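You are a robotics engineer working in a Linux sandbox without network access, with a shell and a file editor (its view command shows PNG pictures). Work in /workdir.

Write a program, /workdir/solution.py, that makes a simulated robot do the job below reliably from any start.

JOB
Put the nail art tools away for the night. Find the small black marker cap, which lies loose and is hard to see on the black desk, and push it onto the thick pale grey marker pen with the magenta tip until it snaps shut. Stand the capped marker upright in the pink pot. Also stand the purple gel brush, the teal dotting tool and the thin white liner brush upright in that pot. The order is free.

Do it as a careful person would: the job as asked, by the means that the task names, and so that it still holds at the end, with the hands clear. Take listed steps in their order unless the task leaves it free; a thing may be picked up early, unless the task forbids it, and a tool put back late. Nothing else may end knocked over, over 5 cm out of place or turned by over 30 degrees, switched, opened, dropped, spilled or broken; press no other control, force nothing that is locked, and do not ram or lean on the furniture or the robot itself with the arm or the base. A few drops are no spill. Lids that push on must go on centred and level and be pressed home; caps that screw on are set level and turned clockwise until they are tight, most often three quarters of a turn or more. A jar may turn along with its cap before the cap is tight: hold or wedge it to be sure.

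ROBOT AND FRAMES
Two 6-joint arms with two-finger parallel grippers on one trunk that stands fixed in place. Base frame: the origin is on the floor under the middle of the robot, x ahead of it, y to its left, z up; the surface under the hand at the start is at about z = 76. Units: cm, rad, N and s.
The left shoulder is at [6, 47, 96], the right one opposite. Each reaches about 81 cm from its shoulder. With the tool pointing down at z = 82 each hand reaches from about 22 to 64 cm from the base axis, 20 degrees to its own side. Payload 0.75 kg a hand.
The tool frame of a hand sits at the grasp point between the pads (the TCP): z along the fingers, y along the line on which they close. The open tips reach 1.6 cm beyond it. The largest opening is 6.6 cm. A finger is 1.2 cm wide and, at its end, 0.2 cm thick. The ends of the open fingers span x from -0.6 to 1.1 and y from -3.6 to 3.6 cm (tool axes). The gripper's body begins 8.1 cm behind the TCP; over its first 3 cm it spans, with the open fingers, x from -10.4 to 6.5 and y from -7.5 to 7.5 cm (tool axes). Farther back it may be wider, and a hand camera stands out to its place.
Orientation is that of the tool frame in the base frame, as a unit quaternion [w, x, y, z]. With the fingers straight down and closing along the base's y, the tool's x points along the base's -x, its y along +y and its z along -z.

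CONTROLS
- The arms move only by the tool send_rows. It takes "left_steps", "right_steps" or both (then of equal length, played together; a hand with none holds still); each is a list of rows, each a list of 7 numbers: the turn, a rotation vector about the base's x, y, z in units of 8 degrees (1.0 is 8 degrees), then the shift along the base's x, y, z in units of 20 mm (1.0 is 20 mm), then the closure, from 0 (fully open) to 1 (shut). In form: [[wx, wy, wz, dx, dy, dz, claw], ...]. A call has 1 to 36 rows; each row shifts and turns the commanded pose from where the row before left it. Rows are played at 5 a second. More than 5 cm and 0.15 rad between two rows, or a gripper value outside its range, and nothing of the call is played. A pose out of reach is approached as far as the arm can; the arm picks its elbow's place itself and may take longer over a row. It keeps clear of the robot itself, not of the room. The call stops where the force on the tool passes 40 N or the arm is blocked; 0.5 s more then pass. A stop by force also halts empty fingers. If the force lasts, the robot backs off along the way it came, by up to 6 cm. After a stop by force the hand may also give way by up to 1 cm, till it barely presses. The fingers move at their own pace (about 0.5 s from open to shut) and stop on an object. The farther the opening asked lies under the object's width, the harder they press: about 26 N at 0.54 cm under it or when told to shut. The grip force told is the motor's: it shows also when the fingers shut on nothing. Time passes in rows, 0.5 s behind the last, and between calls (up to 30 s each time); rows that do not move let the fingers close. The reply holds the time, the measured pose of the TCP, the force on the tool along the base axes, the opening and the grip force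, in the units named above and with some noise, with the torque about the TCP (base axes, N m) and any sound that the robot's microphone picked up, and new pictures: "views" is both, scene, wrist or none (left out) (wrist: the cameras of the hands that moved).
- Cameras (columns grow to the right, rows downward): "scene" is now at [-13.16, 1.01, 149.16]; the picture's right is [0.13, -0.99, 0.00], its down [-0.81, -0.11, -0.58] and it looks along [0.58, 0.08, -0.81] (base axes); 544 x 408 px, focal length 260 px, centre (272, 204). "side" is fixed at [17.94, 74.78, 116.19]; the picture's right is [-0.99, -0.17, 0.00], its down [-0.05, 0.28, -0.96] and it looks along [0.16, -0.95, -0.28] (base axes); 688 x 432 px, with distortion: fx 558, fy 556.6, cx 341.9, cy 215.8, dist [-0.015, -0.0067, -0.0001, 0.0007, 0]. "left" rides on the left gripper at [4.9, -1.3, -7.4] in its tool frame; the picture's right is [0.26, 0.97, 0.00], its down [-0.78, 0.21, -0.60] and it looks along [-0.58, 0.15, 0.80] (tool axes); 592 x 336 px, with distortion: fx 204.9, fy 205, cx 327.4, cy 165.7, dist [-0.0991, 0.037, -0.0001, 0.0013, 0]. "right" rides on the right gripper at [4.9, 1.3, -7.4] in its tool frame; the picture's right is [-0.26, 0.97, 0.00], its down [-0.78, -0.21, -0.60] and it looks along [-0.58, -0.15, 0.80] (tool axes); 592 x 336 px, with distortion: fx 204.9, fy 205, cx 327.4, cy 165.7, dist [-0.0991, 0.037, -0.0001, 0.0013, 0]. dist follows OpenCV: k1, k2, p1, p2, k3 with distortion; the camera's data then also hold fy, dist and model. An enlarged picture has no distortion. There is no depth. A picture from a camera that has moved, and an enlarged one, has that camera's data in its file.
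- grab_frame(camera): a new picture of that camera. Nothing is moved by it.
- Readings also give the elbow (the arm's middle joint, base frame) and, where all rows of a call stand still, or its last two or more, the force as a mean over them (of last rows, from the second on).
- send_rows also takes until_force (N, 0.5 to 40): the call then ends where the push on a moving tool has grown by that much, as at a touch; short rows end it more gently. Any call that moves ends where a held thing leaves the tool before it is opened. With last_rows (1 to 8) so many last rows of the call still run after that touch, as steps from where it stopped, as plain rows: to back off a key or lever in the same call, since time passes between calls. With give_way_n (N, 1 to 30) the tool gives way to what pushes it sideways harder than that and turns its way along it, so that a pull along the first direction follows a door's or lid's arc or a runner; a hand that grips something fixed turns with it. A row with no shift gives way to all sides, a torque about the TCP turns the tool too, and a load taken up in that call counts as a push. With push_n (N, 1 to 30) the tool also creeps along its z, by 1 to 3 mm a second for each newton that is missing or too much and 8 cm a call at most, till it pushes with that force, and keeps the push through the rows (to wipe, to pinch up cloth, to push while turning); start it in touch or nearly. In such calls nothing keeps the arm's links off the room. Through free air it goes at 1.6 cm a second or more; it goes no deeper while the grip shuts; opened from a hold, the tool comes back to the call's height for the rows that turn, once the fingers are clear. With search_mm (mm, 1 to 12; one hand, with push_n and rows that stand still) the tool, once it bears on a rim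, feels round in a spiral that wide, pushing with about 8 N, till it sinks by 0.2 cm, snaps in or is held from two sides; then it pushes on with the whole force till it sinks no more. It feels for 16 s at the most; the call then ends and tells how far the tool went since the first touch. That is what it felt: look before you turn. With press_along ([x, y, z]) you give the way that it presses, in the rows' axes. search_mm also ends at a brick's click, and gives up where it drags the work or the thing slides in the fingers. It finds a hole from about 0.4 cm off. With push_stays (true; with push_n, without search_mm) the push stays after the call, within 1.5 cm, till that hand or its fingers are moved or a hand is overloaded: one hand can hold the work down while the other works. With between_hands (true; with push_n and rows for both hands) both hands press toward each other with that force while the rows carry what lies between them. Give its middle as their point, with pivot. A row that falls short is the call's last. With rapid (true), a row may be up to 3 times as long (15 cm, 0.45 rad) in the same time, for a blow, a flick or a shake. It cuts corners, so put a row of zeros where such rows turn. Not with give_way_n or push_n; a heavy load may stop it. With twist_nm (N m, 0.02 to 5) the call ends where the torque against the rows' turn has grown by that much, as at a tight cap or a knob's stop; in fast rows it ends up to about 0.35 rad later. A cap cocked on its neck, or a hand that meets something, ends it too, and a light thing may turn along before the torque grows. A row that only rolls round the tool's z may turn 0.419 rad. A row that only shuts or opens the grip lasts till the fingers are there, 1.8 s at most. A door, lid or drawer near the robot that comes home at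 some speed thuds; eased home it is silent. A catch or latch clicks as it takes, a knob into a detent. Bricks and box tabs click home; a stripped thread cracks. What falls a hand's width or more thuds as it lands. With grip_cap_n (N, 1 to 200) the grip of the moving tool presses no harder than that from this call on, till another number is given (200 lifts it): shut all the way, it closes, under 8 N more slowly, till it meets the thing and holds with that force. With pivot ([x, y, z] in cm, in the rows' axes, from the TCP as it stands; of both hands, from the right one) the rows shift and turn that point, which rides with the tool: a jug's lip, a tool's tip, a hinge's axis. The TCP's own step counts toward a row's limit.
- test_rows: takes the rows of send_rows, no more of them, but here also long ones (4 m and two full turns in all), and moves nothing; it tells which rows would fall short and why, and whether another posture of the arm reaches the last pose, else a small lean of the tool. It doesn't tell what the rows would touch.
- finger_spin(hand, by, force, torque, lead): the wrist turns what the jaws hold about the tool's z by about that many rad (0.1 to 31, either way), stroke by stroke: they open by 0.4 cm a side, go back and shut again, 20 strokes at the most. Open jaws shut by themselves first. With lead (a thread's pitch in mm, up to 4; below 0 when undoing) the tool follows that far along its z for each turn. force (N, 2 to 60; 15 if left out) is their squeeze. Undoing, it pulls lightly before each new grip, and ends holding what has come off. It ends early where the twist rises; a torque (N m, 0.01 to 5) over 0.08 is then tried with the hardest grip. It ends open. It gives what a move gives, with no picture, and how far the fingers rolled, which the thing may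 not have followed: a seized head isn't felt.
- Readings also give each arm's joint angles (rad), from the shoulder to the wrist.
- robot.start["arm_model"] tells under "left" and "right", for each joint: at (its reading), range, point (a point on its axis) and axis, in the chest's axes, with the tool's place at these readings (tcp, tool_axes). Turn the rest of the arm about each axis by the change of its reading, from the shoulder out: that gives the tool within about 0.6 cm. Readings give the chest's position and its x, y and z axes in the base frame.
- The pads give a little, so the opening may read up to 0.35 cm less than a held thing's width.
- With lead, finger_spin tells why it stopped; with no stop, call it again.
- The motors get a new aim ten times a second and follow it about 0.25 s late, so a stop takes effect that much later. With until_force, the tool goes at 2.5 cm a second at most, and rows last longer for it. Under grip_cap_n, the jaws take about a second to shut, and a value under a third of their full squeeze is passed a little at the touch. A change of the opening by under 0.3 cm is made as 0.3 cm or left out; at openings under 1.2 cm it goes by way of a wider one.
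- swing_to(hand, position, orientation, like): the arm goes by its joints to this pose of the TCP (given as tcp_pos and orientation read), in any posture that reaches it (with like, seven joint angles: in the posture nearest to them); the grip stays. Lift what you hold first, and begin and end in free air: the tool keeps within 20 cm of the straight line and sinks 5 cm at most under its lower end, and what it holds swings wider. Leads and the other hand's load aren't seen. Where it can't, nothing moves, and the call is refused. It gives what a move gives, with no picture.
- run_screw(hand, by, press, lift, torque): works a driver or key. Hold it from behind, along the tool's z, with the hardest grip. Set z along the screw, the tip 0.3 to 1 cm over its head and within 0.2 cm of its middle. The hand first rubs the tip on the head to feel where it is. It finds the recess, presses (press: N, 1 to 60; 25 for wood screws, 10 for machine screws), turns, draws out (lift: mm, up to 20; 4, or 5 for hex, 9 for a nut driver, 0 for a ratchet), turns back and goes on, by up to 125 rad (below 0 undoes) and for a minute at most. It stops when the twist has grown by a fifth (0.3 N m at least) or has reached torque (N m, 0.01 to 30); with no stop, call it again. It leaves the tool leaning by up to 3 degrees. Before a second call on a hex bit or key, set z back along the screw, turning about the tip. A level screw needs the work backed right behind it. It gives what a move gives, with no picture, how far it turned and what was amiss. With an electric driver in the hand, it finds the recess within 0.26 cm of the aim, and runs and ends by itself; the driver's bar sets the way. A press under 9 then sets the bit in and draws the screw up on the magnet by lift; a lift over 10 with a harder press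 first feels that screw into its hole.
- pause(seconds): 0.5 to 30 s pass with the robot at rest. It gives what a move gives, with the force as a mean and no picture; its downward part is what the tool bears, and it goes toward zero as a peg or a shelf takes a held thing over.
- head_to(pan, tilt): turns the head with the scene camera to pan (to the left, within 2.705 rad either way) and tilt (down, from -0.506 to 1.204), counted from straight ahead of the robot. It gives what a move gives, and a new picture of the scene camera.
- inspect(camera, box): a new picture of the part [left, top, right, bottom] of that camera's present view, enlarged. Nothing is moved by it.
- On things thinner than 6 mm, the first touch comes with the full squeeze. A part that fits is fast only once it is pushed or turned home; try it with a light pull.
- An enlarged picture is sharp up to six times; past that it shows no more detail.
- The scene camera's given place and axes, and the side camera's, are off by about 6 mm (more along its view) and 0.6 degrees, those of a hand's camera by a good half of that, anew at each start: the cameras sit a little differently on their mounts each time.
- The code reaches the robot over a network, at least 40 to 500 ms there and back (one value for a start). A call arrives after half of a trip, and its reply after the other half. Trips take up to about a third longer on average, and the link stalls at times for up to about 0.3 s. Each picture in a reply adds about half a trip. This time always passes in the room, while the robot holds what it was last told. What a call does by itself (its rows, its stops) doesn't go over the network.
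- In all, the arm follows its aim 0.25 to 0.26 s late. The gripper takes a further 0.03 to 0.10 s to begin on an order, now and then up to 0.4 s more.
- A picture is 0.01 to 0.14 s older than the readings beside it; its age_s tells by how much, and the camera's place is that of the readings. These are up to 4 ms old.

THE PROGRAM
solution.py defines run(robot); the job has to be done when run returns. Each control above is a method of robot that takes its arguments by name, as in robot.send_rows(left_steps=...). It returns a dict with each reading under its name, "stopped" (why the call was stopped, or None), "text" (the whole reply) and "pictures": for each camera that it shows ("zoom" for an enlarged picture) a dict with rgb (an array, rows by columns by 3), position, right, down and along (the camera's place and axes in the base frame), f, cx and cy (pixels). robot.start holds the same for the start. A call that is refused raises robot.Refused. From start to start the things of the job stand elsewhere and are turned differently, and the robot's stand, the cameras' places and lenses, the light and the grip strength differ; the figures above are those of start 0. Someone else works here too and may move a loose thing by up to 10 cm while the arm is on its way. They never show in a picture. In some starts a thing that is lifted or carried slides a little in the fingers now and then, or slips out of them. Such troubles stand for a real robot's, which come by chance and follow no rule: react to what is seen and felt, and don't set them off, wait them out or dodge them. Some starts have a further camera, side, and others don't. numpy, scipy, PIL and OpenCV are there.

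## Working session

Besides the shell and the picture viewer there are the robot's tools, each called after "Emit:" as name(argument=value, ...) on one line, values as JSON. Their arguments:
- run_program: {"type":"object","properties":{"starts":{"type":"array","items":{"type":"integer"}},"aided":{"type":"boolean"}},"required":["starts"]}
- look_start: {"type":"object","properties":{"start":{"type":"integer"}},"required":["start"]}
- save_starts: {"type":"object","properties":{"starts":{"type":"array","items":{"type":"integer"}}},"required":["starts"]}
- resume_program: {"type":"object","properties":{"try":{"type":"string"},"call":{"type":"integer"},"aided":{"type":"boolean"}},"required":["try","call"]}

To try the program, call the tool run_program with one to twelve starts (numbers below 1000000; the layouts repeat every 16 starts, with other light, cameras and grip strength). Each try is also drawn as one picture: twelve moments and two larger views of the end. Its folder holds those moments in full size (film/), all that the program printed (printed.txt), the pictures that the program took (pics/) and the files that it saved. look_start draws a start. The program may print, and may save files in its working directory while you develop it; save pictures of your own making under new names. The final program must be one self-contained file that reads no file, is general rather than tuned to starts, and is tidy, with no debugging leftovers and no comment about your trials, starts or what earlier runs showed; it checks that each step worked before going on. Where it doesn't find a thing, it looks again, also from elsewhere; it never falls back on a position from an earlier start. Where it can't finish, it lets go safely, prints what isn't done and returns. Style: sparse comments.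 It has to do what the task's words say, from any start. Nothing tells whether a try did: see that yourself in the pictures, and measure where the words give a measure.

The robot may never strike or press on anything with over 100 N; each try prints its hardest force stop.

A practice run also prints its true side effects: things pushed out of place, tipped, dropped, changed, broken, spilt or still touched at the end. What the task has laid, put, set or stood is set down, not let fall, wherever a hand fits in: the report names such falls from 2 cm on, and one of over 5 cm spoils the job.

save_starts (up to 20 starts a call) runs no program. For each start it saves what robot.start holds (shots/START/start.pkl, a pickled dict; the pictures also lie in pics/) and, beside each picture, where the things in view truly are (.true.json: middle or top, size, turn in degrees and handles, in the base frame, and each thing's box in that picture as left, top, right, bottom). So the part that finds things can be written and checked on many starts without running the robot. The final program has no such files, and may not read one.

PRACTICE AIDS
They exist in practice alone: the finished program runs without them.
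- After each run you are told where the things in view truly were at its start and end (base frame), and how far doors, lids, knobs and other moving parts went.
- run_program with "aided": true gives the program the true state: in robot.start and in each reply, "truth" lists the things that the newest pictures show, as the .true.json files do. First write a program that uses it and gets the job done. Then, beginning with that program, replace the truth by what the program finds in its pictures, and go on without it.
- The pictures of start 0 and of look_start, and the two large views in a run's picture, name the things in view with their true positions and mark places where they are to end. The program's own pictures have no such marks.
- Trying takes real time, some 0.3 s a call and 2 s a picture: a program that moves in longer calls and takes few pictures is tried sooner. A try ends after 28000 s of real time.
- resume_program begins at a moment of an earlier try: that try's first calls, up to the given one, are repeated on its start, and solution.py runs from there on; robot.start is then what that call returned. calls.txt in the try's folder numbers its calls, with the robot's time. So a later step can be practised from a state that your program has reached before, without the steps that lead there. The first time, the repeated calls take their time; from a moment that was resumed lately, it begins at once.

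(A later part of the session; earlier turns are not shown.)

View /workdir/v/scene0.png

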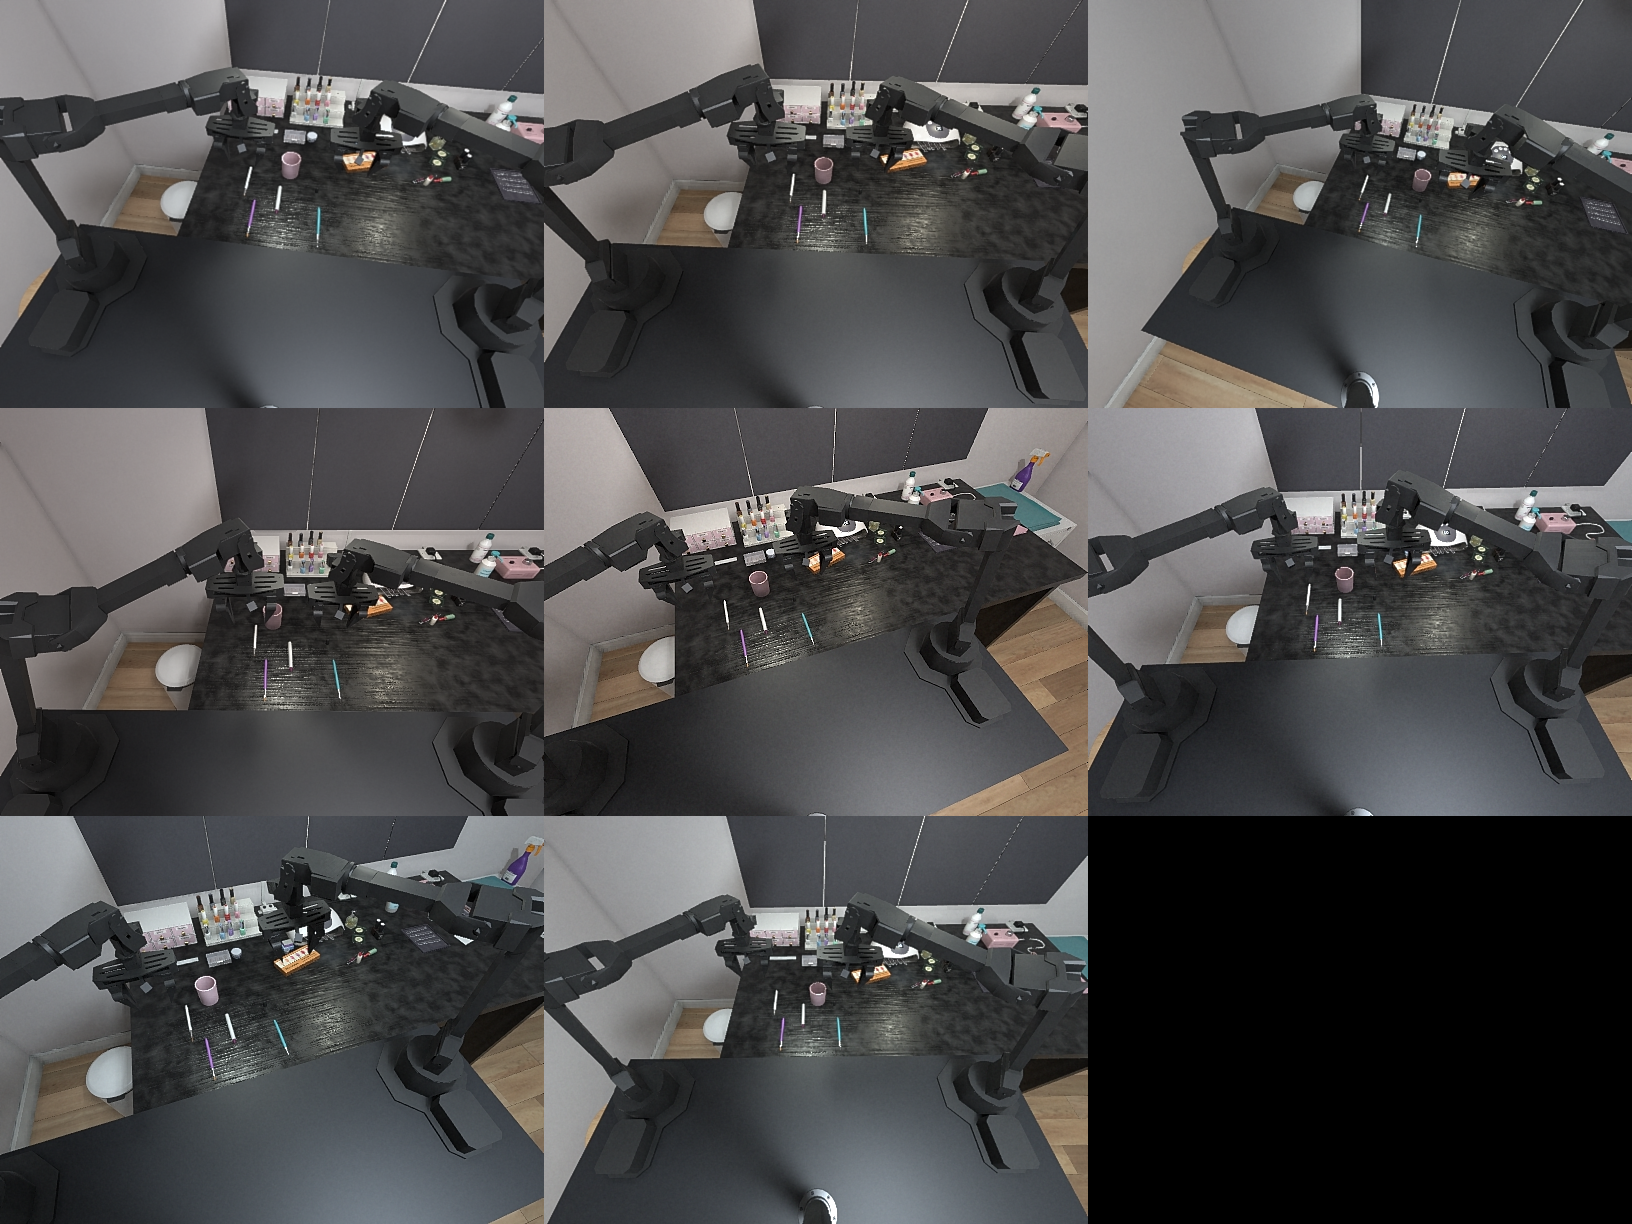

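View /workdir/v/side0.png

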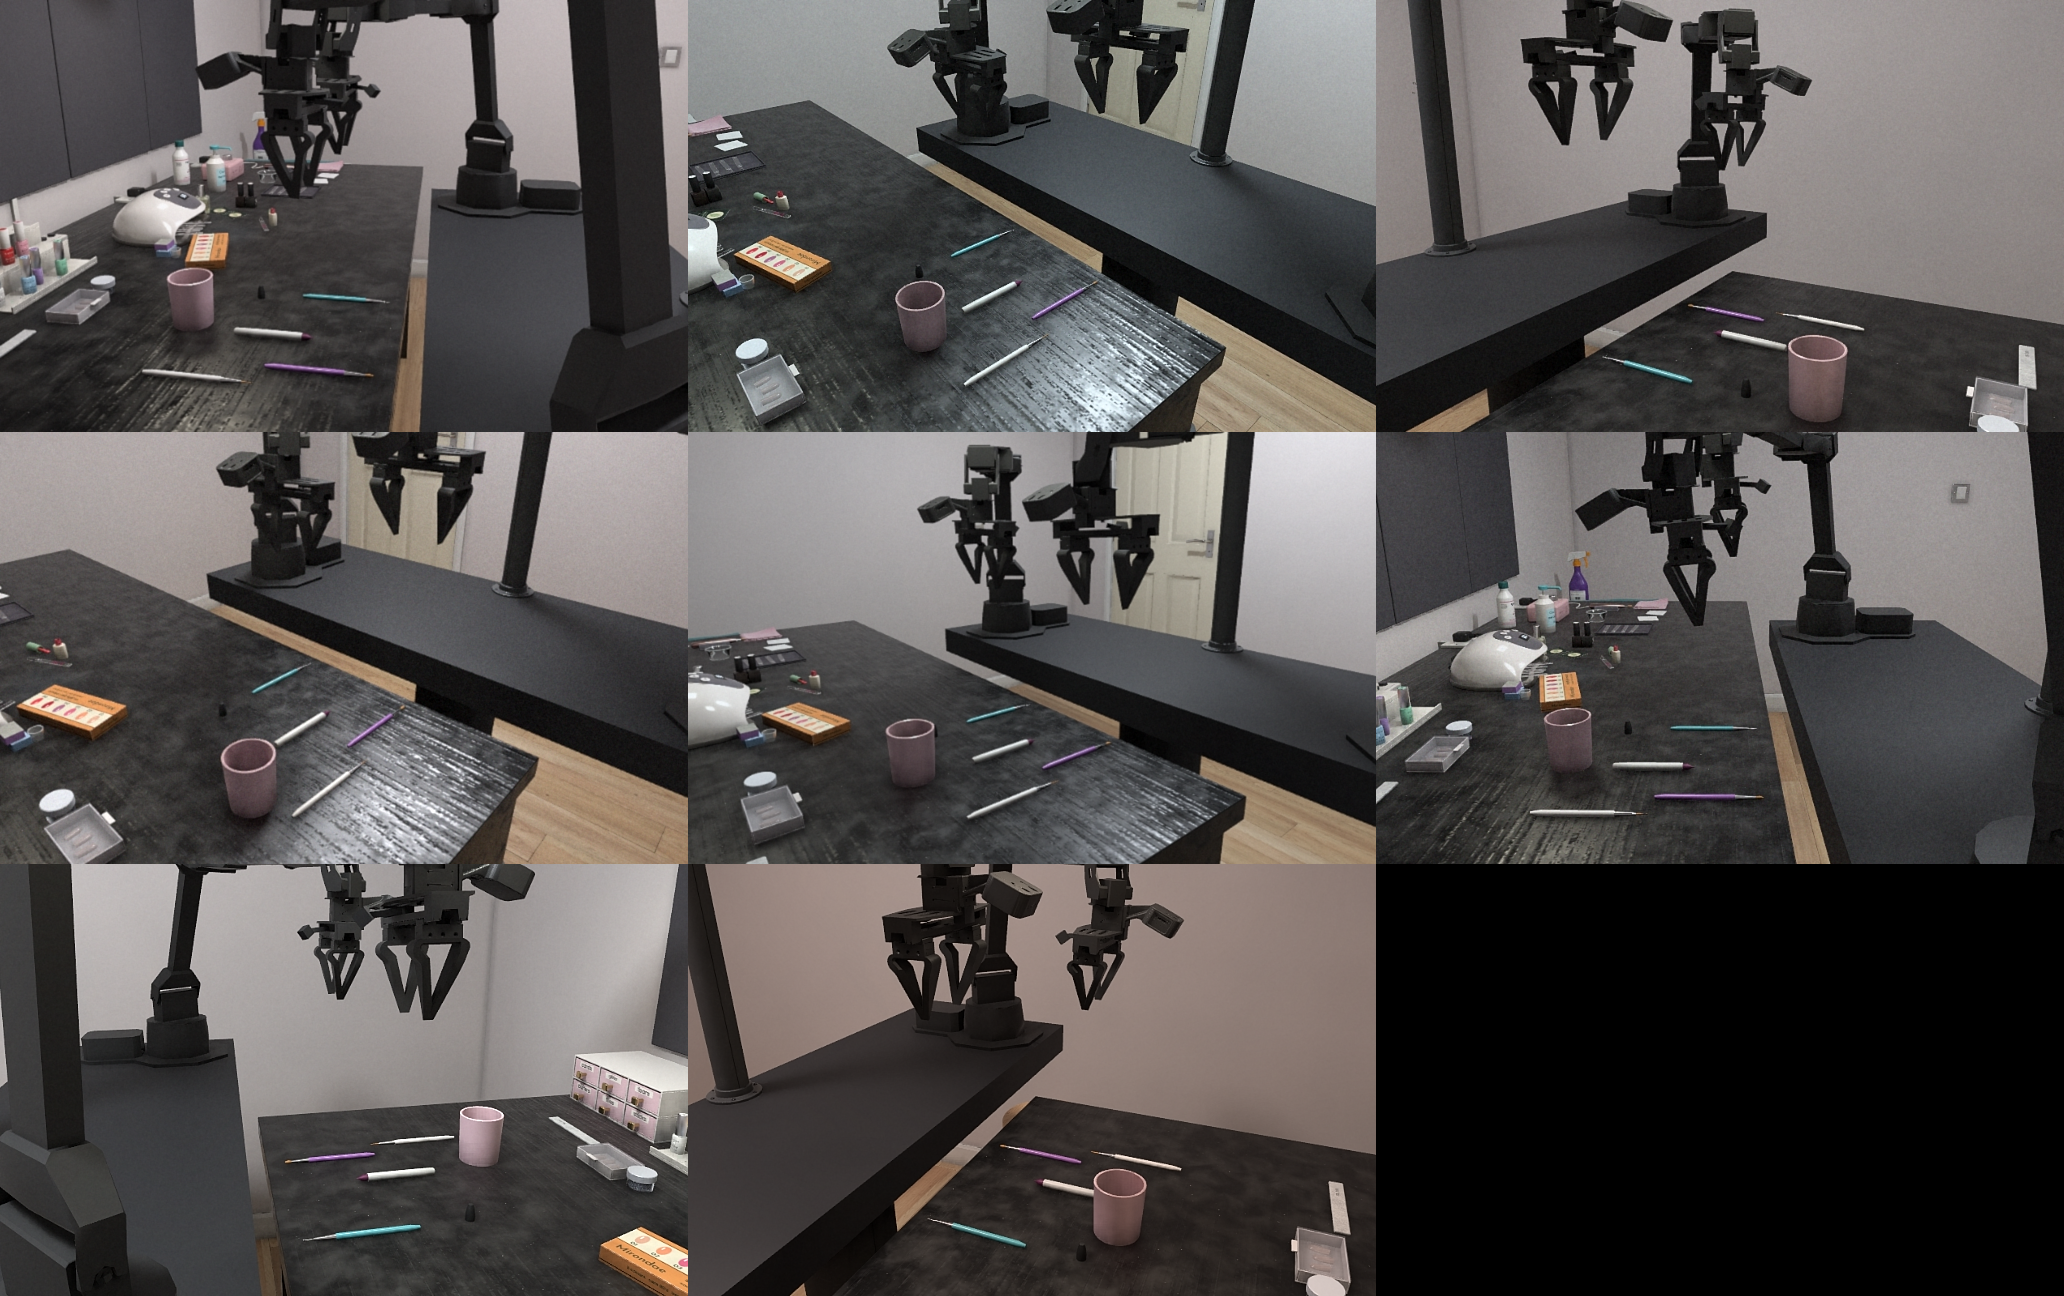

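```bash
cd /workdir && cat > solution.py <<'E'
import numpy as np, pickle, os
from scipy.spatial.transform import Rotation as Rot

def proj(p, X):
    d = np.asarray(X, float) - p['position']
    x, y, z = d @ p['right'], d @ p['down'], d @ p['along']
    x, y = x / z, y / z
    if 'dist' in p:
        k1, k2, p1, p2, k3 = p['dist']
        r = x * x + y * y
        g = 1 + k1 * r + k2 * r * r
        x, y = x * g + 2 * p1 * x * y + p2 * (r + 2 * x * x), y * g + p1 * (r + 2 * y * y) + 2 * p2 * x * y
    return np.array([p['cx'] + p['f'] * x, p['cy'] + p.get('fy', p['f']) * y])

def run(robot):
    print(os.getcwd(), os.listdir('.'))
    s = robot.start
    T = {t['name']: t for t in s['truth']} if isinstance(s['truth'], list) else s['truth']
    print(s['truth'])
    log = []
    def zoom(cam, pic, X, w, h):
        u, v = proj(pic, X)
        r = robot.inspect(camera=cam, box=[int(u - w / 2), int(v - h / 2), int(u + w / 2), int(v + h / 2)])
        z = r['pictures']['zoom']
        print(cam, [int(u - w / 2), int(v - h / 2), int(u + w / 2), int(v + h / 2)], {a: (b.shape if a == 'rgb' else b) for a, b in z.items()}, list(r.keys()))
        log.append(r)
        return r
    r = zoom('side', s['pictures']['side'], [45, -8, 77.1], 60, 60)
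    print(r['text'])
    zoom('side', s['pictures']['side'], [39, 5, 76.6], 110, 70)
    zoom('scene', s['pictures']['scene'], [40, 0, 76.6], 136, 102)
    zoom('scene', s['pictures']['scene'], [42, -3, 76.6], 90, 68)
    def show(r):
        print(r['time'], r['stopped'], *[(h, r[h + '_tcp_pos'], r[h + '_orientation'], r[h + '_contact_force']) for h in ('left', 'right')])
    r = robot.send_rows(right_steps=[[0, 0, 0, 12.5 / 20, 6 / 20, -18 / 20, 0]] * 10, left_steps=[[0, 0, 0, 4 / 20, -9 / 20, -18 / 20, 0]] * 10, views='both')
    print(r['text']); log.append(r)
    for i in range(3):
        r = robot.send_rows(right_steps=[[0] * 7] * 2, left_steps=[[0] * 7] * 2); show(r)
    r = robot.pause(seconds=1); show(r)
    r = robot.grab_frame(camera='right'); log.append(r); print(r['text'])
    zoom('right', r['pictures']['right'], [45, -8, 77.1], 120, 90)
    r = robot.grab_frame(camera='left'); log.append(r)
    zoom('left', r['pictures']['left'], [35, 5, 76.6], 160, 120)
    for ax in range(3):
        for sg in (1, -1):
            for i in range(6):
                row = [0] * 7; row[3 + ax] = sg * 0.1
                r = robot.send_rows(right_steps=[row], left_steps=[row]); show(r)
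    r = robot.send_rows(right_steps=[[0] * 6 + [1]], left_steps=[[0] * 6 + [0.7]], views='wrist'); print(r['text']); log.append(r)
    r = robot.grab_frame(camera='side'); log.append(r)
    zoom('side', s['pictures']['side'], [38, 5, 88], 200, 200)
    print(robot.test_rows(right_steps=[[0, 0, 0, 8, 8, 0, 0]]))
    pickle.dump(log, open('log.pkl', 'wb'))
E
```

```text
(no output)
```

Emit:
run_program(starts=[0], aided=true)

```text
start 0: the program ran to its end; ended at 51 s after 53 calls; force stops 0; side effects: none; picture: runs/002_start0/film.png
truly, at the start (base frame, cm): marker pen middle [39.1, 5.0, 76.6], turned -90.0 degrees; brush pot middle [52.6, 2.2, 79.8], turned -162.0 degrees; gel brush middle [30.9, 13.0, 76.4], turned -90.0 degrees; dotting tool middle [30.7, -9.0, 76.4], turned -90.0 degrees; liner brush middle [45.7, 17.0, 76.4], turned -90.0 degrees; marker cap middle [45.0, -8.0, 77.1], turned -90.0 degrees; gel polish box lid middle [61.4, -25.8, 77.9], turned to -0.0 degrees (shut 0.0, open 150.0); gel polish box middle [61.6, -25.7, 76.9], turned -72.0 degrees; mixing cup middle [67.9, -23.8, 76.8], turned -90.0 degrees
truly, at the end (base frame, cm): marker pen middle [39.1, 5.0, 76.6], turned -90.0 degrees; brush pot middle [52.6, 2.2, 79.8], turned -162.0 degrees; gel brush middle [30.9, 13.0, 76.4], turned -90.0 degrees; dotting tool middle [30.7, -9.0, 76.4], turned -90.0 degrees; liner brush middle [45.7, 17.0, 76.4], turned -90.0 degrees; marker cap middle [45.0, -8.0, 77.1], turned -90.0 degrees; gel polish box lid middle [61.4, -25.8, 77.9], turned to -0.0 degrees (shut 0.0, open 150.0); gel polish box middle [61.6, -25.7, 76.9], turned -72.0 degrees; jar lid middle [72.0, -5.0, 78.1], turned -90.0 degrees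; mixing cup middle [67.9, -23.8, 76.8], turned -90.0 degrees; nail tip case lid middle [71.9, 2.0, 77.9], turned to -0.0 degrees (shut 0.0, open 115.0); false nail tip middle [72.4, -0.6, 76.4], turned 10.0 degrees; false nail tip middle [72.0, 1.2, 76.4], turned 4.0 degrees; nail tip case middle [72.0, 2.0, 76.9], turned -90.0 degrees; false nail tip middle [72.4, 3.0, 76.4], turned -2.0 degrees; nail buffer middle [70.4, -25.1, 76.6], turned -86.0 degrees
truly, parts that move: gel polish box lid turns from 0 (shut) to 150 (open) degrees: -0 at the start, -0 to -0 on the way, -0 at the end; nail tip case lid turns from 0 (shut) to 115 (open) degrees: -0 at the start, -0 to -0 on the way, -0 at the end
se from here)', 'right hand would fall short': 'row 1 (row 1: joint 2 at its end (1 is at the shoulder); short by 17.7 cm and 0.0 rad; no clear posture reaches the last pose from here)', 'truth': [{'name': 'marker pen', 'centre': [39.1, 5.0, 76.6], 'size': [1.2, 1.2, 11.8], 'yaw': -90.0, 'tilt': 90, 'foot_top_z': [75.8, 77.4]}, {'name': 'brush pot', 'centre': [52.6, 2.2, 79.8], 'size': [6.6, 6.3, 7.5], 'yaw': -162.0, 'tilt': 0, 'foot_top_z': [76.0, 83.5]}, {'name': 'gel brush', 'centre': [30.9, 13.0, 76.4], 'size': [0.8, 0.8, 14.2], 'yaw': -90.0, 'tilt': 90, 'foot_top_z': [75.9, 76.9]}, {'name': 'dotting tool', 'centre': [30.7, -9.0, 76.4], 'size': [0.8, 0.8, 14.5], 'yaw': -90.0, 'tilt': 90, 'foot_top_z': [75.9, 76.9]}, {'name': 'liner brush', 'centre': [45.7, 17.0, 76.4], 'size': [0.8, 0.8, 14.6], 'yaw': -90.0, 'tilt': 90, 'foot_top_z': [75.9, 76.9]}, {'name': 'marker cap', 'centre': [45.0, -8.0, 77.1], 'size': [1.1, 1.2, 2.2], 'yaw': -90.0, 'tilt': 0, 'foot_top_z': [76.0, 78.2]}, {'name': 'gel polish box lid', 'centre': [61.4, -25.8, 77.9], 'handles': [[58.1, -26.9, 77.9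]], 'moves': 'turns', 'axis': [-0.31, 0.95, 0.0], 'pivot': [65.1, -24.6, 77.9], 'now': -0.0, 'shut_open': [0.0, 150.0]}, {'name': 'gel polish box', 'centre': [61.6, -25.7, 76.9], 'size': [16.2, 7.3, 1.9], 'yaw': -72.0, 'tilt': 0, 'foot_top_z': [76.0, 77.9]}, {'name': 'jar lid', 'centre': [72.0, -5.0, 78.1], 'size': [3.8, 4.0, 1.0], 'yaw': -90.0, 'tilt': 0, 'foot_top_z': [77.6, 78.6]}, {'name': 'mixing cup', 'centre': [67.9, -23.8, 76.8], 'size': [2.2, 2.2, 1.6], 'yaw': -90.0, 'tilt': 0, 'foot_top_z': [76.0, 77.6]}, {'name': 'nail tip case lid', 'centre': [71.9, 2.0, 77.9], 'handles': [[68.8, 2.0, 77.9]], 'moves': 'turns', 'axis': [0.0, 1.0, 0.0], 'pivot': [74.7, 2.0, 77.9], 'now': -0.0, 'shut_open': [0.0, 115.0]}, {'name': 'false nail tip', 'centre': [72.4, -0.6, 76.4], 'size': [2.1, 1.0, 0.4], 'yaw': 10.0, 'tilt': 0, 'foot_top_z': [76.2, 76.6]}, {'name': 'false nail tip', 'centre': [72.0, 1.2, 76.4], 'size': [2.2, 1.1, 0.4], 'yaw': 4.0, 'tilt': 0, 'foot_top_z': [76.2, 76.6]}, {'name': 'nail tip case', 'centre': [72.0, 2.0, 76.9], 'size': [8.5, 5.5, 1.8], 'yaw': -90.0, 'tilt': 0, 'foot_top_z': [76.0, 77.8]}, {'name': 'false nail tip', 'centre': [72.4, 3.0, 76.4], 'size': [2.4, 1.2, 0.4], 'yaw': -2.0, 'tilt': 0, 'foot_top_z': [76.2, 76.6]}, {'name': 'nail buffer', 'centre': [70.4, -25.1, 76.6], 'size': [4.2, 2.7, 1.3], 'yaw': -86.0, 'tilt': 0, 'foot_top_z': [76.0, 77.3]}], 'pictures': {}}
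```

```bash
cd /workdir && ls runs runs/002_start0 runs/002_start0/pics && cut -c1-420 runs/002_start0/printed.txt | head -120; head -20 runs/002_start0/calls.txt
```

```text
runs:
002_start0

runs/002_start0:
calls.txt
film
film.png
log.pkl
pics
printed.txt
solution.py

runs/002_start0/pics:
000_left.json
000_left.png
000_right.json
000_right.png
000_scene.json
000_scene.png
000_side.json
000_side.png
001_zoom.json
001_zoom.png
002_zoom.json
002_zoom.png
003_zoom.json
003_zoom.png
004_zoom.json
004_zoom.png
005_left.json
005_left.png
005_right.json
005_right.png
005_scene.json
005_scene.png
011_right.json
011_right.png
012_zoom.json
012_zoom.png
013_left.json
013_left.png
014_zoom.json
014_zoom.png
057_left.json
057_left.png
057_right.json
057_right.png
059_side.json
059_side.png
060_zoom.json
060_zoom.png
/workdir/runs/002_start0 ['.link', 'solution.py', 'printed.txt', 'pics']
[{'name': 'marker pen', 'centre': [39.1, 5.0, 76.6], 'size': [1.2, 1.2, 11.8], 'yaw': -90.0, 'tilt': 90, 'foot_top_z': [75.8, 77.4]}, {'name': 'brush pot', 'centre': [52.6, 2.2, 79.8], 'size': [6.6, 6.3, 7.5], 'yaw': -162.0, 'tilt': 0, 'foot_top_z': [76.0, 83.5]}, {'name': 'gel brush', 'centre': [30.9, 13.0, 76.4], 'size': [0.8, 0.8, 14.2], 'yaw': -90.0, 'tilt': 90, 'foot_top_z': [75.9, 76.9]}, {'name': 'dotting tool
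side [236, 263, 296, 323] {'position': array([ 17.94,  74.78, 116.19]), 'right': array([-0.9856, -0.169 ,  0.    ]), 'down': array([-0.0479,  0.2795, -0.959 ]), 'along': array([ 0.162 , -0.9452, -0.2836]), 'f': 4009.7, 'cx': 889.9, 'cy': -340.4, 'age_s': 0.08, 'rgb': (433, 688, 3)} ['stopped', 'text', '7.19 times; it has an f, cx and cy of its own', 'truth', 'pictures']
7.19 times; it has an f, cx and cy of its own
side [224, 301, 334, 371] {'position': array([ 17.94,  74.78, 116.19]), 'right': array([-0.9856, -0.169 ,  0.    ]), 'down': array([-0.0479,  0.2795, -0.959 ]), 'along': array([ 0.162 , -0.9452, -0.2836]), 'f': 3426.9, 'cx': 731.1, 'cy': -524.7, 'age_s': 0.075, 'rgb': (433, 688, 3)} ['stopped', 'text', '6.14 times; it has an f, cx and cy of its own', 'truth', 'pictures']
scene [227, 151, 363, 253] {'position': array([-13.16,   1.01, 149.16]), 'right': array([ 0.1325, -0.9912,  0.    ]), 'down': array([-0.8063, -0.1078, -0.5816]), 'along': array([ 0.5764,  0.0771, -0.8135]), 'f': 1041.3, 'cx': 180.0, 'cy': 212.0, 'age_s': 0.023, 'rgb': (408, 544, 3)} ['stopped', 'text', '4.00 times; it has an f, cx and cy of its own', 'truth', 'pictures']
scene [259, 164, 349, 232] {'position': array([-13.16,   1.01, 149.16]), 'right': array([ 0.1325, -0.9912,  0.    ]), 'down': array([-0.8063, -0.1078, -0.5816]), 'along': array([ 0.5764,  0.0771, -0.8135]), 'f': 1562.0, 'cx': 80.0, 'cy': 240.0, 'age_s': 0.022, 'rgb': (408, 544, 3)} ['stopped', 'text', '6.00 times; it has an f, cx and cy of its own', 'truth', 'pictures']
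time: 4.4
left_tcp_pos: [36.18, 5.84, 84.41]
left_orientation: [-0.004, 0.001, 1.0, 0.006]
left_contact_force: [-10.7, 16.0, 1.6]
left_torque: [0.26, 0.17, -0.05]
left_gripper_width: 6.6
left_grasp_force: 0.1
left_joint angles: [0.937, 0.681, 0.0, 1.271, 0.0, 1.206, 0.935]
left_elbow: [19.88, 28.0, 115.5]
right_tcp_pos: [44.54, -8.36, 84.19]
right_orientation: [-0.006, -0.001, 1.0, -0.005]
right_contact_force: [-17.0, -16.3, 1.3]
right_torque: [-0.28, 0.21, -0.01]
right_gripper_width: 6.6
right_grasp_force: 0.1
right_joint angles: [0.785, 0.819, 0.0, 1.019, 0.002, 1.319, 0.784]
right_elbow: [24.4, -28.61, 112.1]
left joints allow a turn about the tool's z of: [4.014, -2.094]
right joints allow a turn about the tool's z of: [2.269, -3.84]
chest position: [0.0, -0.0, 96.01]
chest axes: [[1.0, 0.0, 0.0], [0.0, 1.0, 0.0], [0.0, 0.0, 1.0]]
head pan, tilt: [0.133, 0.949]
6.0 None ('left', [36.22, 5.72, 84.35], [-0.004, 0.001, 1.0, 0.006], [-9.6, 13.2, 2.4]) ('right', [44.65, -8.28, 84.2], [-0.005, -0.001, 1.0, -0.004], [-17.0, -16.5, 1.0])
7.2 None ('left', [36.23, 5.69, 84.35], [-0.004, 0.001, 1.0, 0.005], [-9.0, 12.8, 2.0]) ('right', [44.68, -8.26, 84.21], [-0.005, -0.001, 1.0, -0.003], [-15.0, -13.9, 1.1])
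8.4 None ('left', [36.23, 5.68, 84.33], [-0.004, 0.001, 1.0, 0.005], [-8.7, 12.1, 2.0]) ('right', [44.7, -8.25, 84.21], [-0.004, -0.001, 1.0, -0.003], [-12.8, -13.1, 0.6])
10.2 None ('left', [36.23, 5.65, 84.32], [-0.004, 0.001, 1.0, 0.005], [-7.1, 10.0, 2.8]) ('right', [44.73, -8.24, 84.21], [-0.004, 0.0, 1.0, -0.003], [-11.7, -12.2, 1.6])
taken
right [271, 60, 391, 150] {'position': array([39.91, -6.83, 91.55]), 'right': array([ 0.2558,  0.9667, -0.0073]), 'down': array([ 0.7801, -0.2019,  0.5922]), 'along': array([ 0.5709, -0.1572, -0.8058]), 'f': 734.2, 'cx': 283.0, 'cy': 390.6, 'age_s': 0.032, 'rgb': (335, 592, 3)} ['stopped', 'text', '3.58 times; it has an f, cx and cy of its own', 'truth', 'pictures']
left [242, 21, 402, 141] {'position': array([31.34,  4.22, 91.77]), 'right': array([-0.2524,  0.9676,  0.011 ]), 'down': array([0.7797, 0.1966, 0.5945]), 'along': array([ 0.5731,  0.1586, -0.804 ]), 'f': 534.7, 'cx': 311.8, 'cy': 398.9, 'age_s': 0.041, 'rgb': (335, 592, 3)} ['stopped', 'text', '2.61 times; it has an f, cx and cy of its own', 'truth', 'pictures']
12.8 None ('left', [36.26, 5.57, 84.37], [-0.003, 0.002, 1.0, 0.004], [-11.8, 15.7, 1.1]) ('right', [44.85, -8.16, 84.19], [-0.004, -0.001, 1.0, -0.003], [-18.5, -18.4, -1.1])
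13.8 None ('left', [36.44, 5.51, 84.3], [-0.003, 0.001, 1.0, 0.003], [-13.5, 15.9, 0.8]) ('right', [45.09, -8.18, 84.22], [-0.004, -0.001, 1.0, -0.003], [-18.8, -18.0, 0.1])
14.7 None ('left', [36.64, 5.48, 84.27], [-0.003, 0.001, 1.0, 0.003], [-13.1, 16.2, 0.0]) ('right', [45.27, -8.18, 84.26], [-0.004, -0.001, 1.0, -0.003], [-18.9, -18.9, 0.0])
15.8 None ('left', [36.82, 5.47, 84.35], [-0.003, 0.001, 1.0, 0.003], [-13.0, 17.0, 0.9]) ('right', [45.38, -8.13, 84.23], [-0.004, -0.001, 1.0, -0.003], [-19.7, -17.9, 0.9])
16.7 None ('left', [37.09, 5.51, 84.31], [-0.003, 0.0, 1.0, 0.003], [-13.6, 16.8, 0.3]) ('right', [45.63, -8.16, 84.25], [-0.004, -0.001, 1.0, -0.003], [-19.8, -19.0, -1.0])
17.7 None ('left', [37.3, 5.43, 84.24], [-0.003, 0.0, 1.0, 0.003], [-13.9, 16.4, -0.4]) ('right', [45.8, -8.04, 84.28], [-0.004, -0.001, 1.0, -0.003], [-21.4, -19.0, -0.6])
18.7 None ('left', [37.34, 5.46, 84.24], [-0.003, 0.0, 1.0, 0.003], [-2.6, 3.9, 2.4]) ('right', [45.85, -8.06, 84.23], [-0.004, -0.001, 1.0, -0.003], [3.4, 2.4, 3.6])
19.7 None ('left', [37.26, 5.59, 84.06], [-0.004, 0.0, 1.0, 0.005], [6.2, -6.9, 3.6]) ('right', [45.72, -8.16, 83.97], [-0.005, -0.001, 1.0, -0.003], [9.4, 8.4, 3.4])
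20.7 None ('left', [37.07, 5.64, 83.87], [-0.005, 0.001, 1.0, 0.007], [8.4, -8.3, 2.0]) ('right', [45.4, -8.35, 83.3], [-0.009, -0.002, 1.0, -0.008], [13.2, 13.6, 0.7])
21.6 None ('left', [36.84, 5.55, 83.72], [-0.005, 0.001, 1.0, 0.007], [7.5, -9.1, 1.9]) ('right', [45.15, -8.28, 83.14], [-0.01, -0.002, 1.0, -0.009], [15.4, 14.4, 0.7])
22.6 None ('left', [36.57, 5.64, 83.45], [-0.007, 0.001, 1.0, 0.01], [9.2, -10.3, 1.0]) ('right', [44.96, -8.38, 82.82], [-0.012, -0.002, 1.0, -0.011], [18.3, 16.9, -1.2])
23.5 None ('left', [36.39, 5.69, 83.26], [-0.008, 0.001, 1.0, 0.01], [9.3, -11.6, -0.4]) ('right', [44.67, -8.46, 82.45], [-0.015, -0.002, 1.0, -0.013], [19.4, 18.4, -2.9])
24.5 None ('left', [36.23, 5.89, 82.96], [-0.01, 0.001, 1.0, 0.013], [11.7, -15.8, -2.2]) ('right', [44.6, -8.39, 82.48], [-0.015, -0.001, 1.0, -0.013], [-2.1, -2.4, -5.3])
25.5 None ('left', [36.14, 5.98, 82.83], [-0.01, 0.001, 1.0, 0.014], [11.7, -16.8, -2.7]) ('right', [44.5, -8.21, 82.57], [-0.014, -0.001, 1.0, -0.012], [-7.2, -8.4, -5.7])
26.5 None ('left', [35.97, 6.26, 82.51], [-0.012, 0.001, 1.0, 0.017], [13.7, -18.1, -4.3]) ('right', [44.63, -7.94, 83.08], [-0.011, -0.001, 1.0, -0.01], [-9.8, -12.4, -2.8])
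27.5 None ('left', [35.95, 6.42, 82.44], [-0.013, 0.0, 1.0, 0.017], [13.0, -19.3, -4.1]) ('right', [44.7, -7.71, 83.35], [-0.009, -0.001, 1.0, -0.008], [-14.2, -14.1, -2.7])
28.5 None ('left', [35.96, 6.6, 82.43], [-0.013, 0.0, 1.0, 0.017], [13.1, -20.3, -5.1]) ('right', [44.73, -7.38, 83.76], [-0.006, -0.001, 1.0, -0.005], [-16.2, -17.7, -1.3])
29.6 None ('left', [35.98, 6.88, 82.44], [-0.013, 0.0, 1.0, 0.017], [12.8, -18.9, -4.2]) ('right', [44.75, -7.15, 84.07], [-0.004, -0.001, 1.0, -0.004], [-18.6, -19.0, 0.0])
30.6 None ('left', [35.98, 6.89, 82.46], [-0.013, 0.0, 1.0, 0.017], [1.4, -1.7, -6.8]) ('right', [44.76, -7.14, 84.09], [-0.004, -0.001, 1.0, -0.004], [-6.7, -7.3, 1.5])
31.6 None ('left', [36.01, 6.83, 82.59], [-0.013, 0.0, 1.0, 0.017], [-2.4, 3.7, -7.2]) ('right', [44.77, -7.17, 84.03], [-0.004, -0.001, 1.0, -0.004], [8.1, 8.1, 2.6])
32.7 None ('left', [36.18, 6.59, 82.92], [-0.01, 0.0, 1.0, 0.014], [-4.0, 6.8, -4.9]) ('right', [44.62, -7.55, 83.42], [-0.009, 0.0, 1.0, -0.008], [12.0, 12.8, 1.1])
33.6 None ('left', [36.22, 6.32, 83.21], [-0.009, 0.001, 1.0, 0.011], [-5.7, 9.6, -3.3]) ('right', [44.54, -7.77, 83.07], [-0.01, 0.0, 1.0, -0.009], [14.4, 15.0, -0.5])
34.7 None ('left', [36.26, 6.12, 83.42], [-0.007, 0.001, 1.0, 0.01], [-7.5, 10.9, -2.5]) ('right', [44.56, -8.02, 82.89], [-0.012, 0.0, 1.0, -0.011], [16.2, 16.2, -1.0])
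35.6 None ('left', [36.41, 5.75, 83.85], [-0.004, 0.001, 1.0, 0.006], [-9.9, 14.0, -1.3]) ('right', [44.54, -8.29, 82.49], [-0.014, 0.0, 1.0, -0.012], [18.4, 19.4, -2.6])
36.6 None ('left', [36.37, 5.75, 83.86], [-0.005, 0.001, 1.0, 0.006], [-3.5, 6.5, -1.9]) ('right', [44.54, -8.3, 82.5], [-0.014, 0.0, 1.0, -0.012], [11.9, 11.5, -5.0])
37.6 None ('left', [36.3, 5.82, 83.9], [-0.007, 0.001, 1.0, 0.009], [-7.7, 11.6, -2.0]) ('right', [44.53, -8.33, 82.52], [-0.015, 0.0, 1.0, -0.013], [17.8, 19.0, -5.1])
38.6 None ('left', [36.29, 5.84, 83.99], [-0.007, 0.001, 1.0, 0.009], [-8.2, 12.1, -2.2]) ('right', [44.48, -8.39, 82.63], [-0.016, 0.0, 1.0, -0.014], [17.7, 17.0, -5.8])
39.6 None ('left', [36.24, 5.87, 84.05], [-0.009, 0.001, 1.0, 0.011], [-6.5, 10.5, -3.7]) ('right', [44.4, -8.47, 82.71], [-0.018, 0.0, 1.0, -0.016], [10.9, 11.4, -8.1])
40.6 None ('left', [36.22, 5.89, 84.08], [-0.009, 0.001, 1.0, 0.012], [-3.4, 5.7, -4.0]) ('right', [44.32, -8.56, 82.75], [-0.019, 0.0, 1.0, -0.017], [0.3, 0.1, -7.9])
41.6 None ('left', [36.17, 5.92, 84.1], [-0.01, 0.001, 1.0, 0.013], [-2.8, 5.8, -5.0]) ('right', [44.29, -8.59, 82.92], [-0.02, 0.0, 1.0, -0.018], [0.0, 0.6, -8.8])
42.6 None ('left', [36.2, 5.88, 84.22], [-0.01, 0.001, 1.0, 0.013], [-1.4, 3.6, -1.9]) ('right', [44.31, -8.57, 82.96], [-0.019, 0.0, 1.0, -0.018], [2.5, 2.6, -6.5])
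43.7 None ('left', [36.24, 5.81, 84.23], [-0.009, 0.001, 1.0, 0.011], [-0.6, 3.1, 0.0]) ('right', [44.38, -8.5, 83.1], [-0.018, 0.0, 1.0, -0.016], [3.6, 3.8, -4.3])
44.6 None ('left', [36.27, 5.74, 84.22], [-0.007, 0.001, 1.0, 0.01], [1.2, -0.6, -0.1]) ('right', [44.46, -8.41, 83.13], [-0.016, 0.0, 1.0, -0.015], [10.3, 10.5, -2.9])
45.6 None ('left', [36.3, 5.65, 84.22], [-0.006, 0.001, 1.0, 0.009], [-0.7, 0.5, 0.7]) ('right', [44.55, -8.32, 83.13], [-0.013, 0.0, 1.0, -0.012], [17.1, 18.1, -0.8])
46.6 None ('left', [36.31, 5.57, 84.24], [-0.005, 0.001, 1.0, 0.007], [-1.8, 2.1, 1.5]) ('right', [44.56, -8.32, 83.13], [-0.013, 0.0, 1.0, -0.012], [10.2, 10.2, -0.7])
47.6 None ('left', [36.38, 5.49, 84.21], [-0.004, 0.001, 1.0, 0.004], [4.9, -6.1, 3.9]) ('right', [44.63, -8.28, 83.06], [-0.011, 0.0, 1.0, -0.01], [14.7, 14.4, 0.1])
time: 49.0
left_tcp_pos: [36.37, 5.48, 84.1]
left_orientation: [-0.004, 0.001, 1.0, 0.004]
left_contact_force: [1.4, -1.1, 1.9]
left_mean force: [3.23, -4.21, 2.97]
left_torque: [0.21, 0.14, -0.04]
left_gripper_width: 2.0
left_grasp_force: 0.0
left_joint angles: [0.939, 0.695, 0.0, 1.257, 0.0, 1.201, 0.935]
left_elbow: [20.09, 27.82, 115.2]
right_tcp_pos: [44.57, -8.33, 82.97]
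right_orientation: [-0.012, 0.0, 1.0, -0.01]
right_contact_force: [-3.6, -3.0, -4.3]
right_mean force: [4.35, 4.39, -2.3]
right_torque: [0.28, -0.19, -0.03]
right_gripper_width: 0.0
right_grasp_force: 18.1
right_joint angles: [0.785, 0.85, 0.0, 1.005, 0.003, 1.319, 0.784]
right_elbow: [24.71, -28.32, 111.31]
left joints allow a turn about the tool's z of: [4.014, -2.094]
right joints allow a turn about the tool's z of: [2.269, -3.84]
chest position: [0.0, -0.0, 96.01]
chest axes: [[1.0, 0.0, 0.0], [0.0, 1.0, 0.0], [0.0, 0.0, 1.0]]
head pan, tilt: [0.133, 0.949]
side [184, 163, 384, 363] {'position': array([ 17.94,  74.78, 116.19]), 'right': array([-0.9856, -0.169 ,  0.    ]), 'down': array([-0.0479,  0.2795, -0.959 ]), 'along': array([ 0.162 , -0.9452, -0.2836]), 'f': 1202.4, 'cx': 469.2, 'cy': 114.2, 'age_s': 0.082, 'rgb': (433, 688, 3)} ['stopped', 'text', '2.15 times; it has an f, cx and cy of its own', 'truth', 'pictures']
{'stopped': None, 'text': 'right hand would fall short: row 1 (row 1: joint 2 at its end (1 is at the shoulder); short by 17.7 cm and 0.0 rad; no clear posture reaches the last pose from here)', 'right hand would fall short': 'row 1 (row 1: joint 2 at its end (1 is at the shoulder); short by 17.7 cm and 0.0 rad; no clear posture reaches the last pose from here)', 'truth': [{'name': 'marker pen', 'centre': [39.1, 5.0,
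1 0.2 s inspect
2 0.7 s inspect
3 1.1 s inspect
4 1.5 s inspect
5 4.4 s send_rows
6 6.0 s send_rows
7 7.2 s send_rows
8 8.4 s send_rows
9 10.2 s pause
10 10.4 s grab_frame
11 10.9 s inspect
12 11.3 s grab_frame
13 11.7 s inspect
14 12.8 s send_rows
15 13.8 s send_rows
16 14.7 s send_rows
17 15.8 s send_rows
18 16.7 s send_rows
19 17.7 s send_rows
20 18.7 s send_rows
```

```bash
cd /workdir && cat > mont.py <<'E'
import sys
from PIL import Image, ImageDraw
def mont(files,out,cols=3,scale=1.0,gamma=1.0):
    ims=[Image.open(f).convert('RGB') for f in files]
    w=max(i.size[0] for i in ims);h=max(i.size[1] for i in ims)
    rows=(len(ims)+cols-1)//cols
    M=Image.new('RGB',(w*cols,h*rows))
    for k,(i,f) in enumerate(zip(ims,files)):
        if gamma!=1: i=i.point(lambda v:int(255*(v/255)**gamma))
        ImageDraw.Draw(i).text((3,3),'/'.join(f.replace('/pics','').split('/')[-2:]),fill=(255,255,0))
        M.paste(i,((k%cols)*w,(k//cols)*h))
    if scale!=1: M=M.resize((int(M.size[0]*scale),int(M.size[1]*scale)),Image.LANCZOS)
    M.save(out)
if __name__=='__main__':
    mont(sys.argv[5:],sys.argv[1],int(sys.argv[2]),float(sys.argv[3]),float(sys.argv[4]))
E
cd runs/002_start0/pics && python3 /workdir/mont.py /workdir/v/a.png 3 0.85 0.75 001_zoom.png 002_zoom.png 004_zoom.png 011_right.png 012_zoom.png 014_zoom.png 057_left.png 057_right.png 060_zoom.png
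```

```text
(no output)
```

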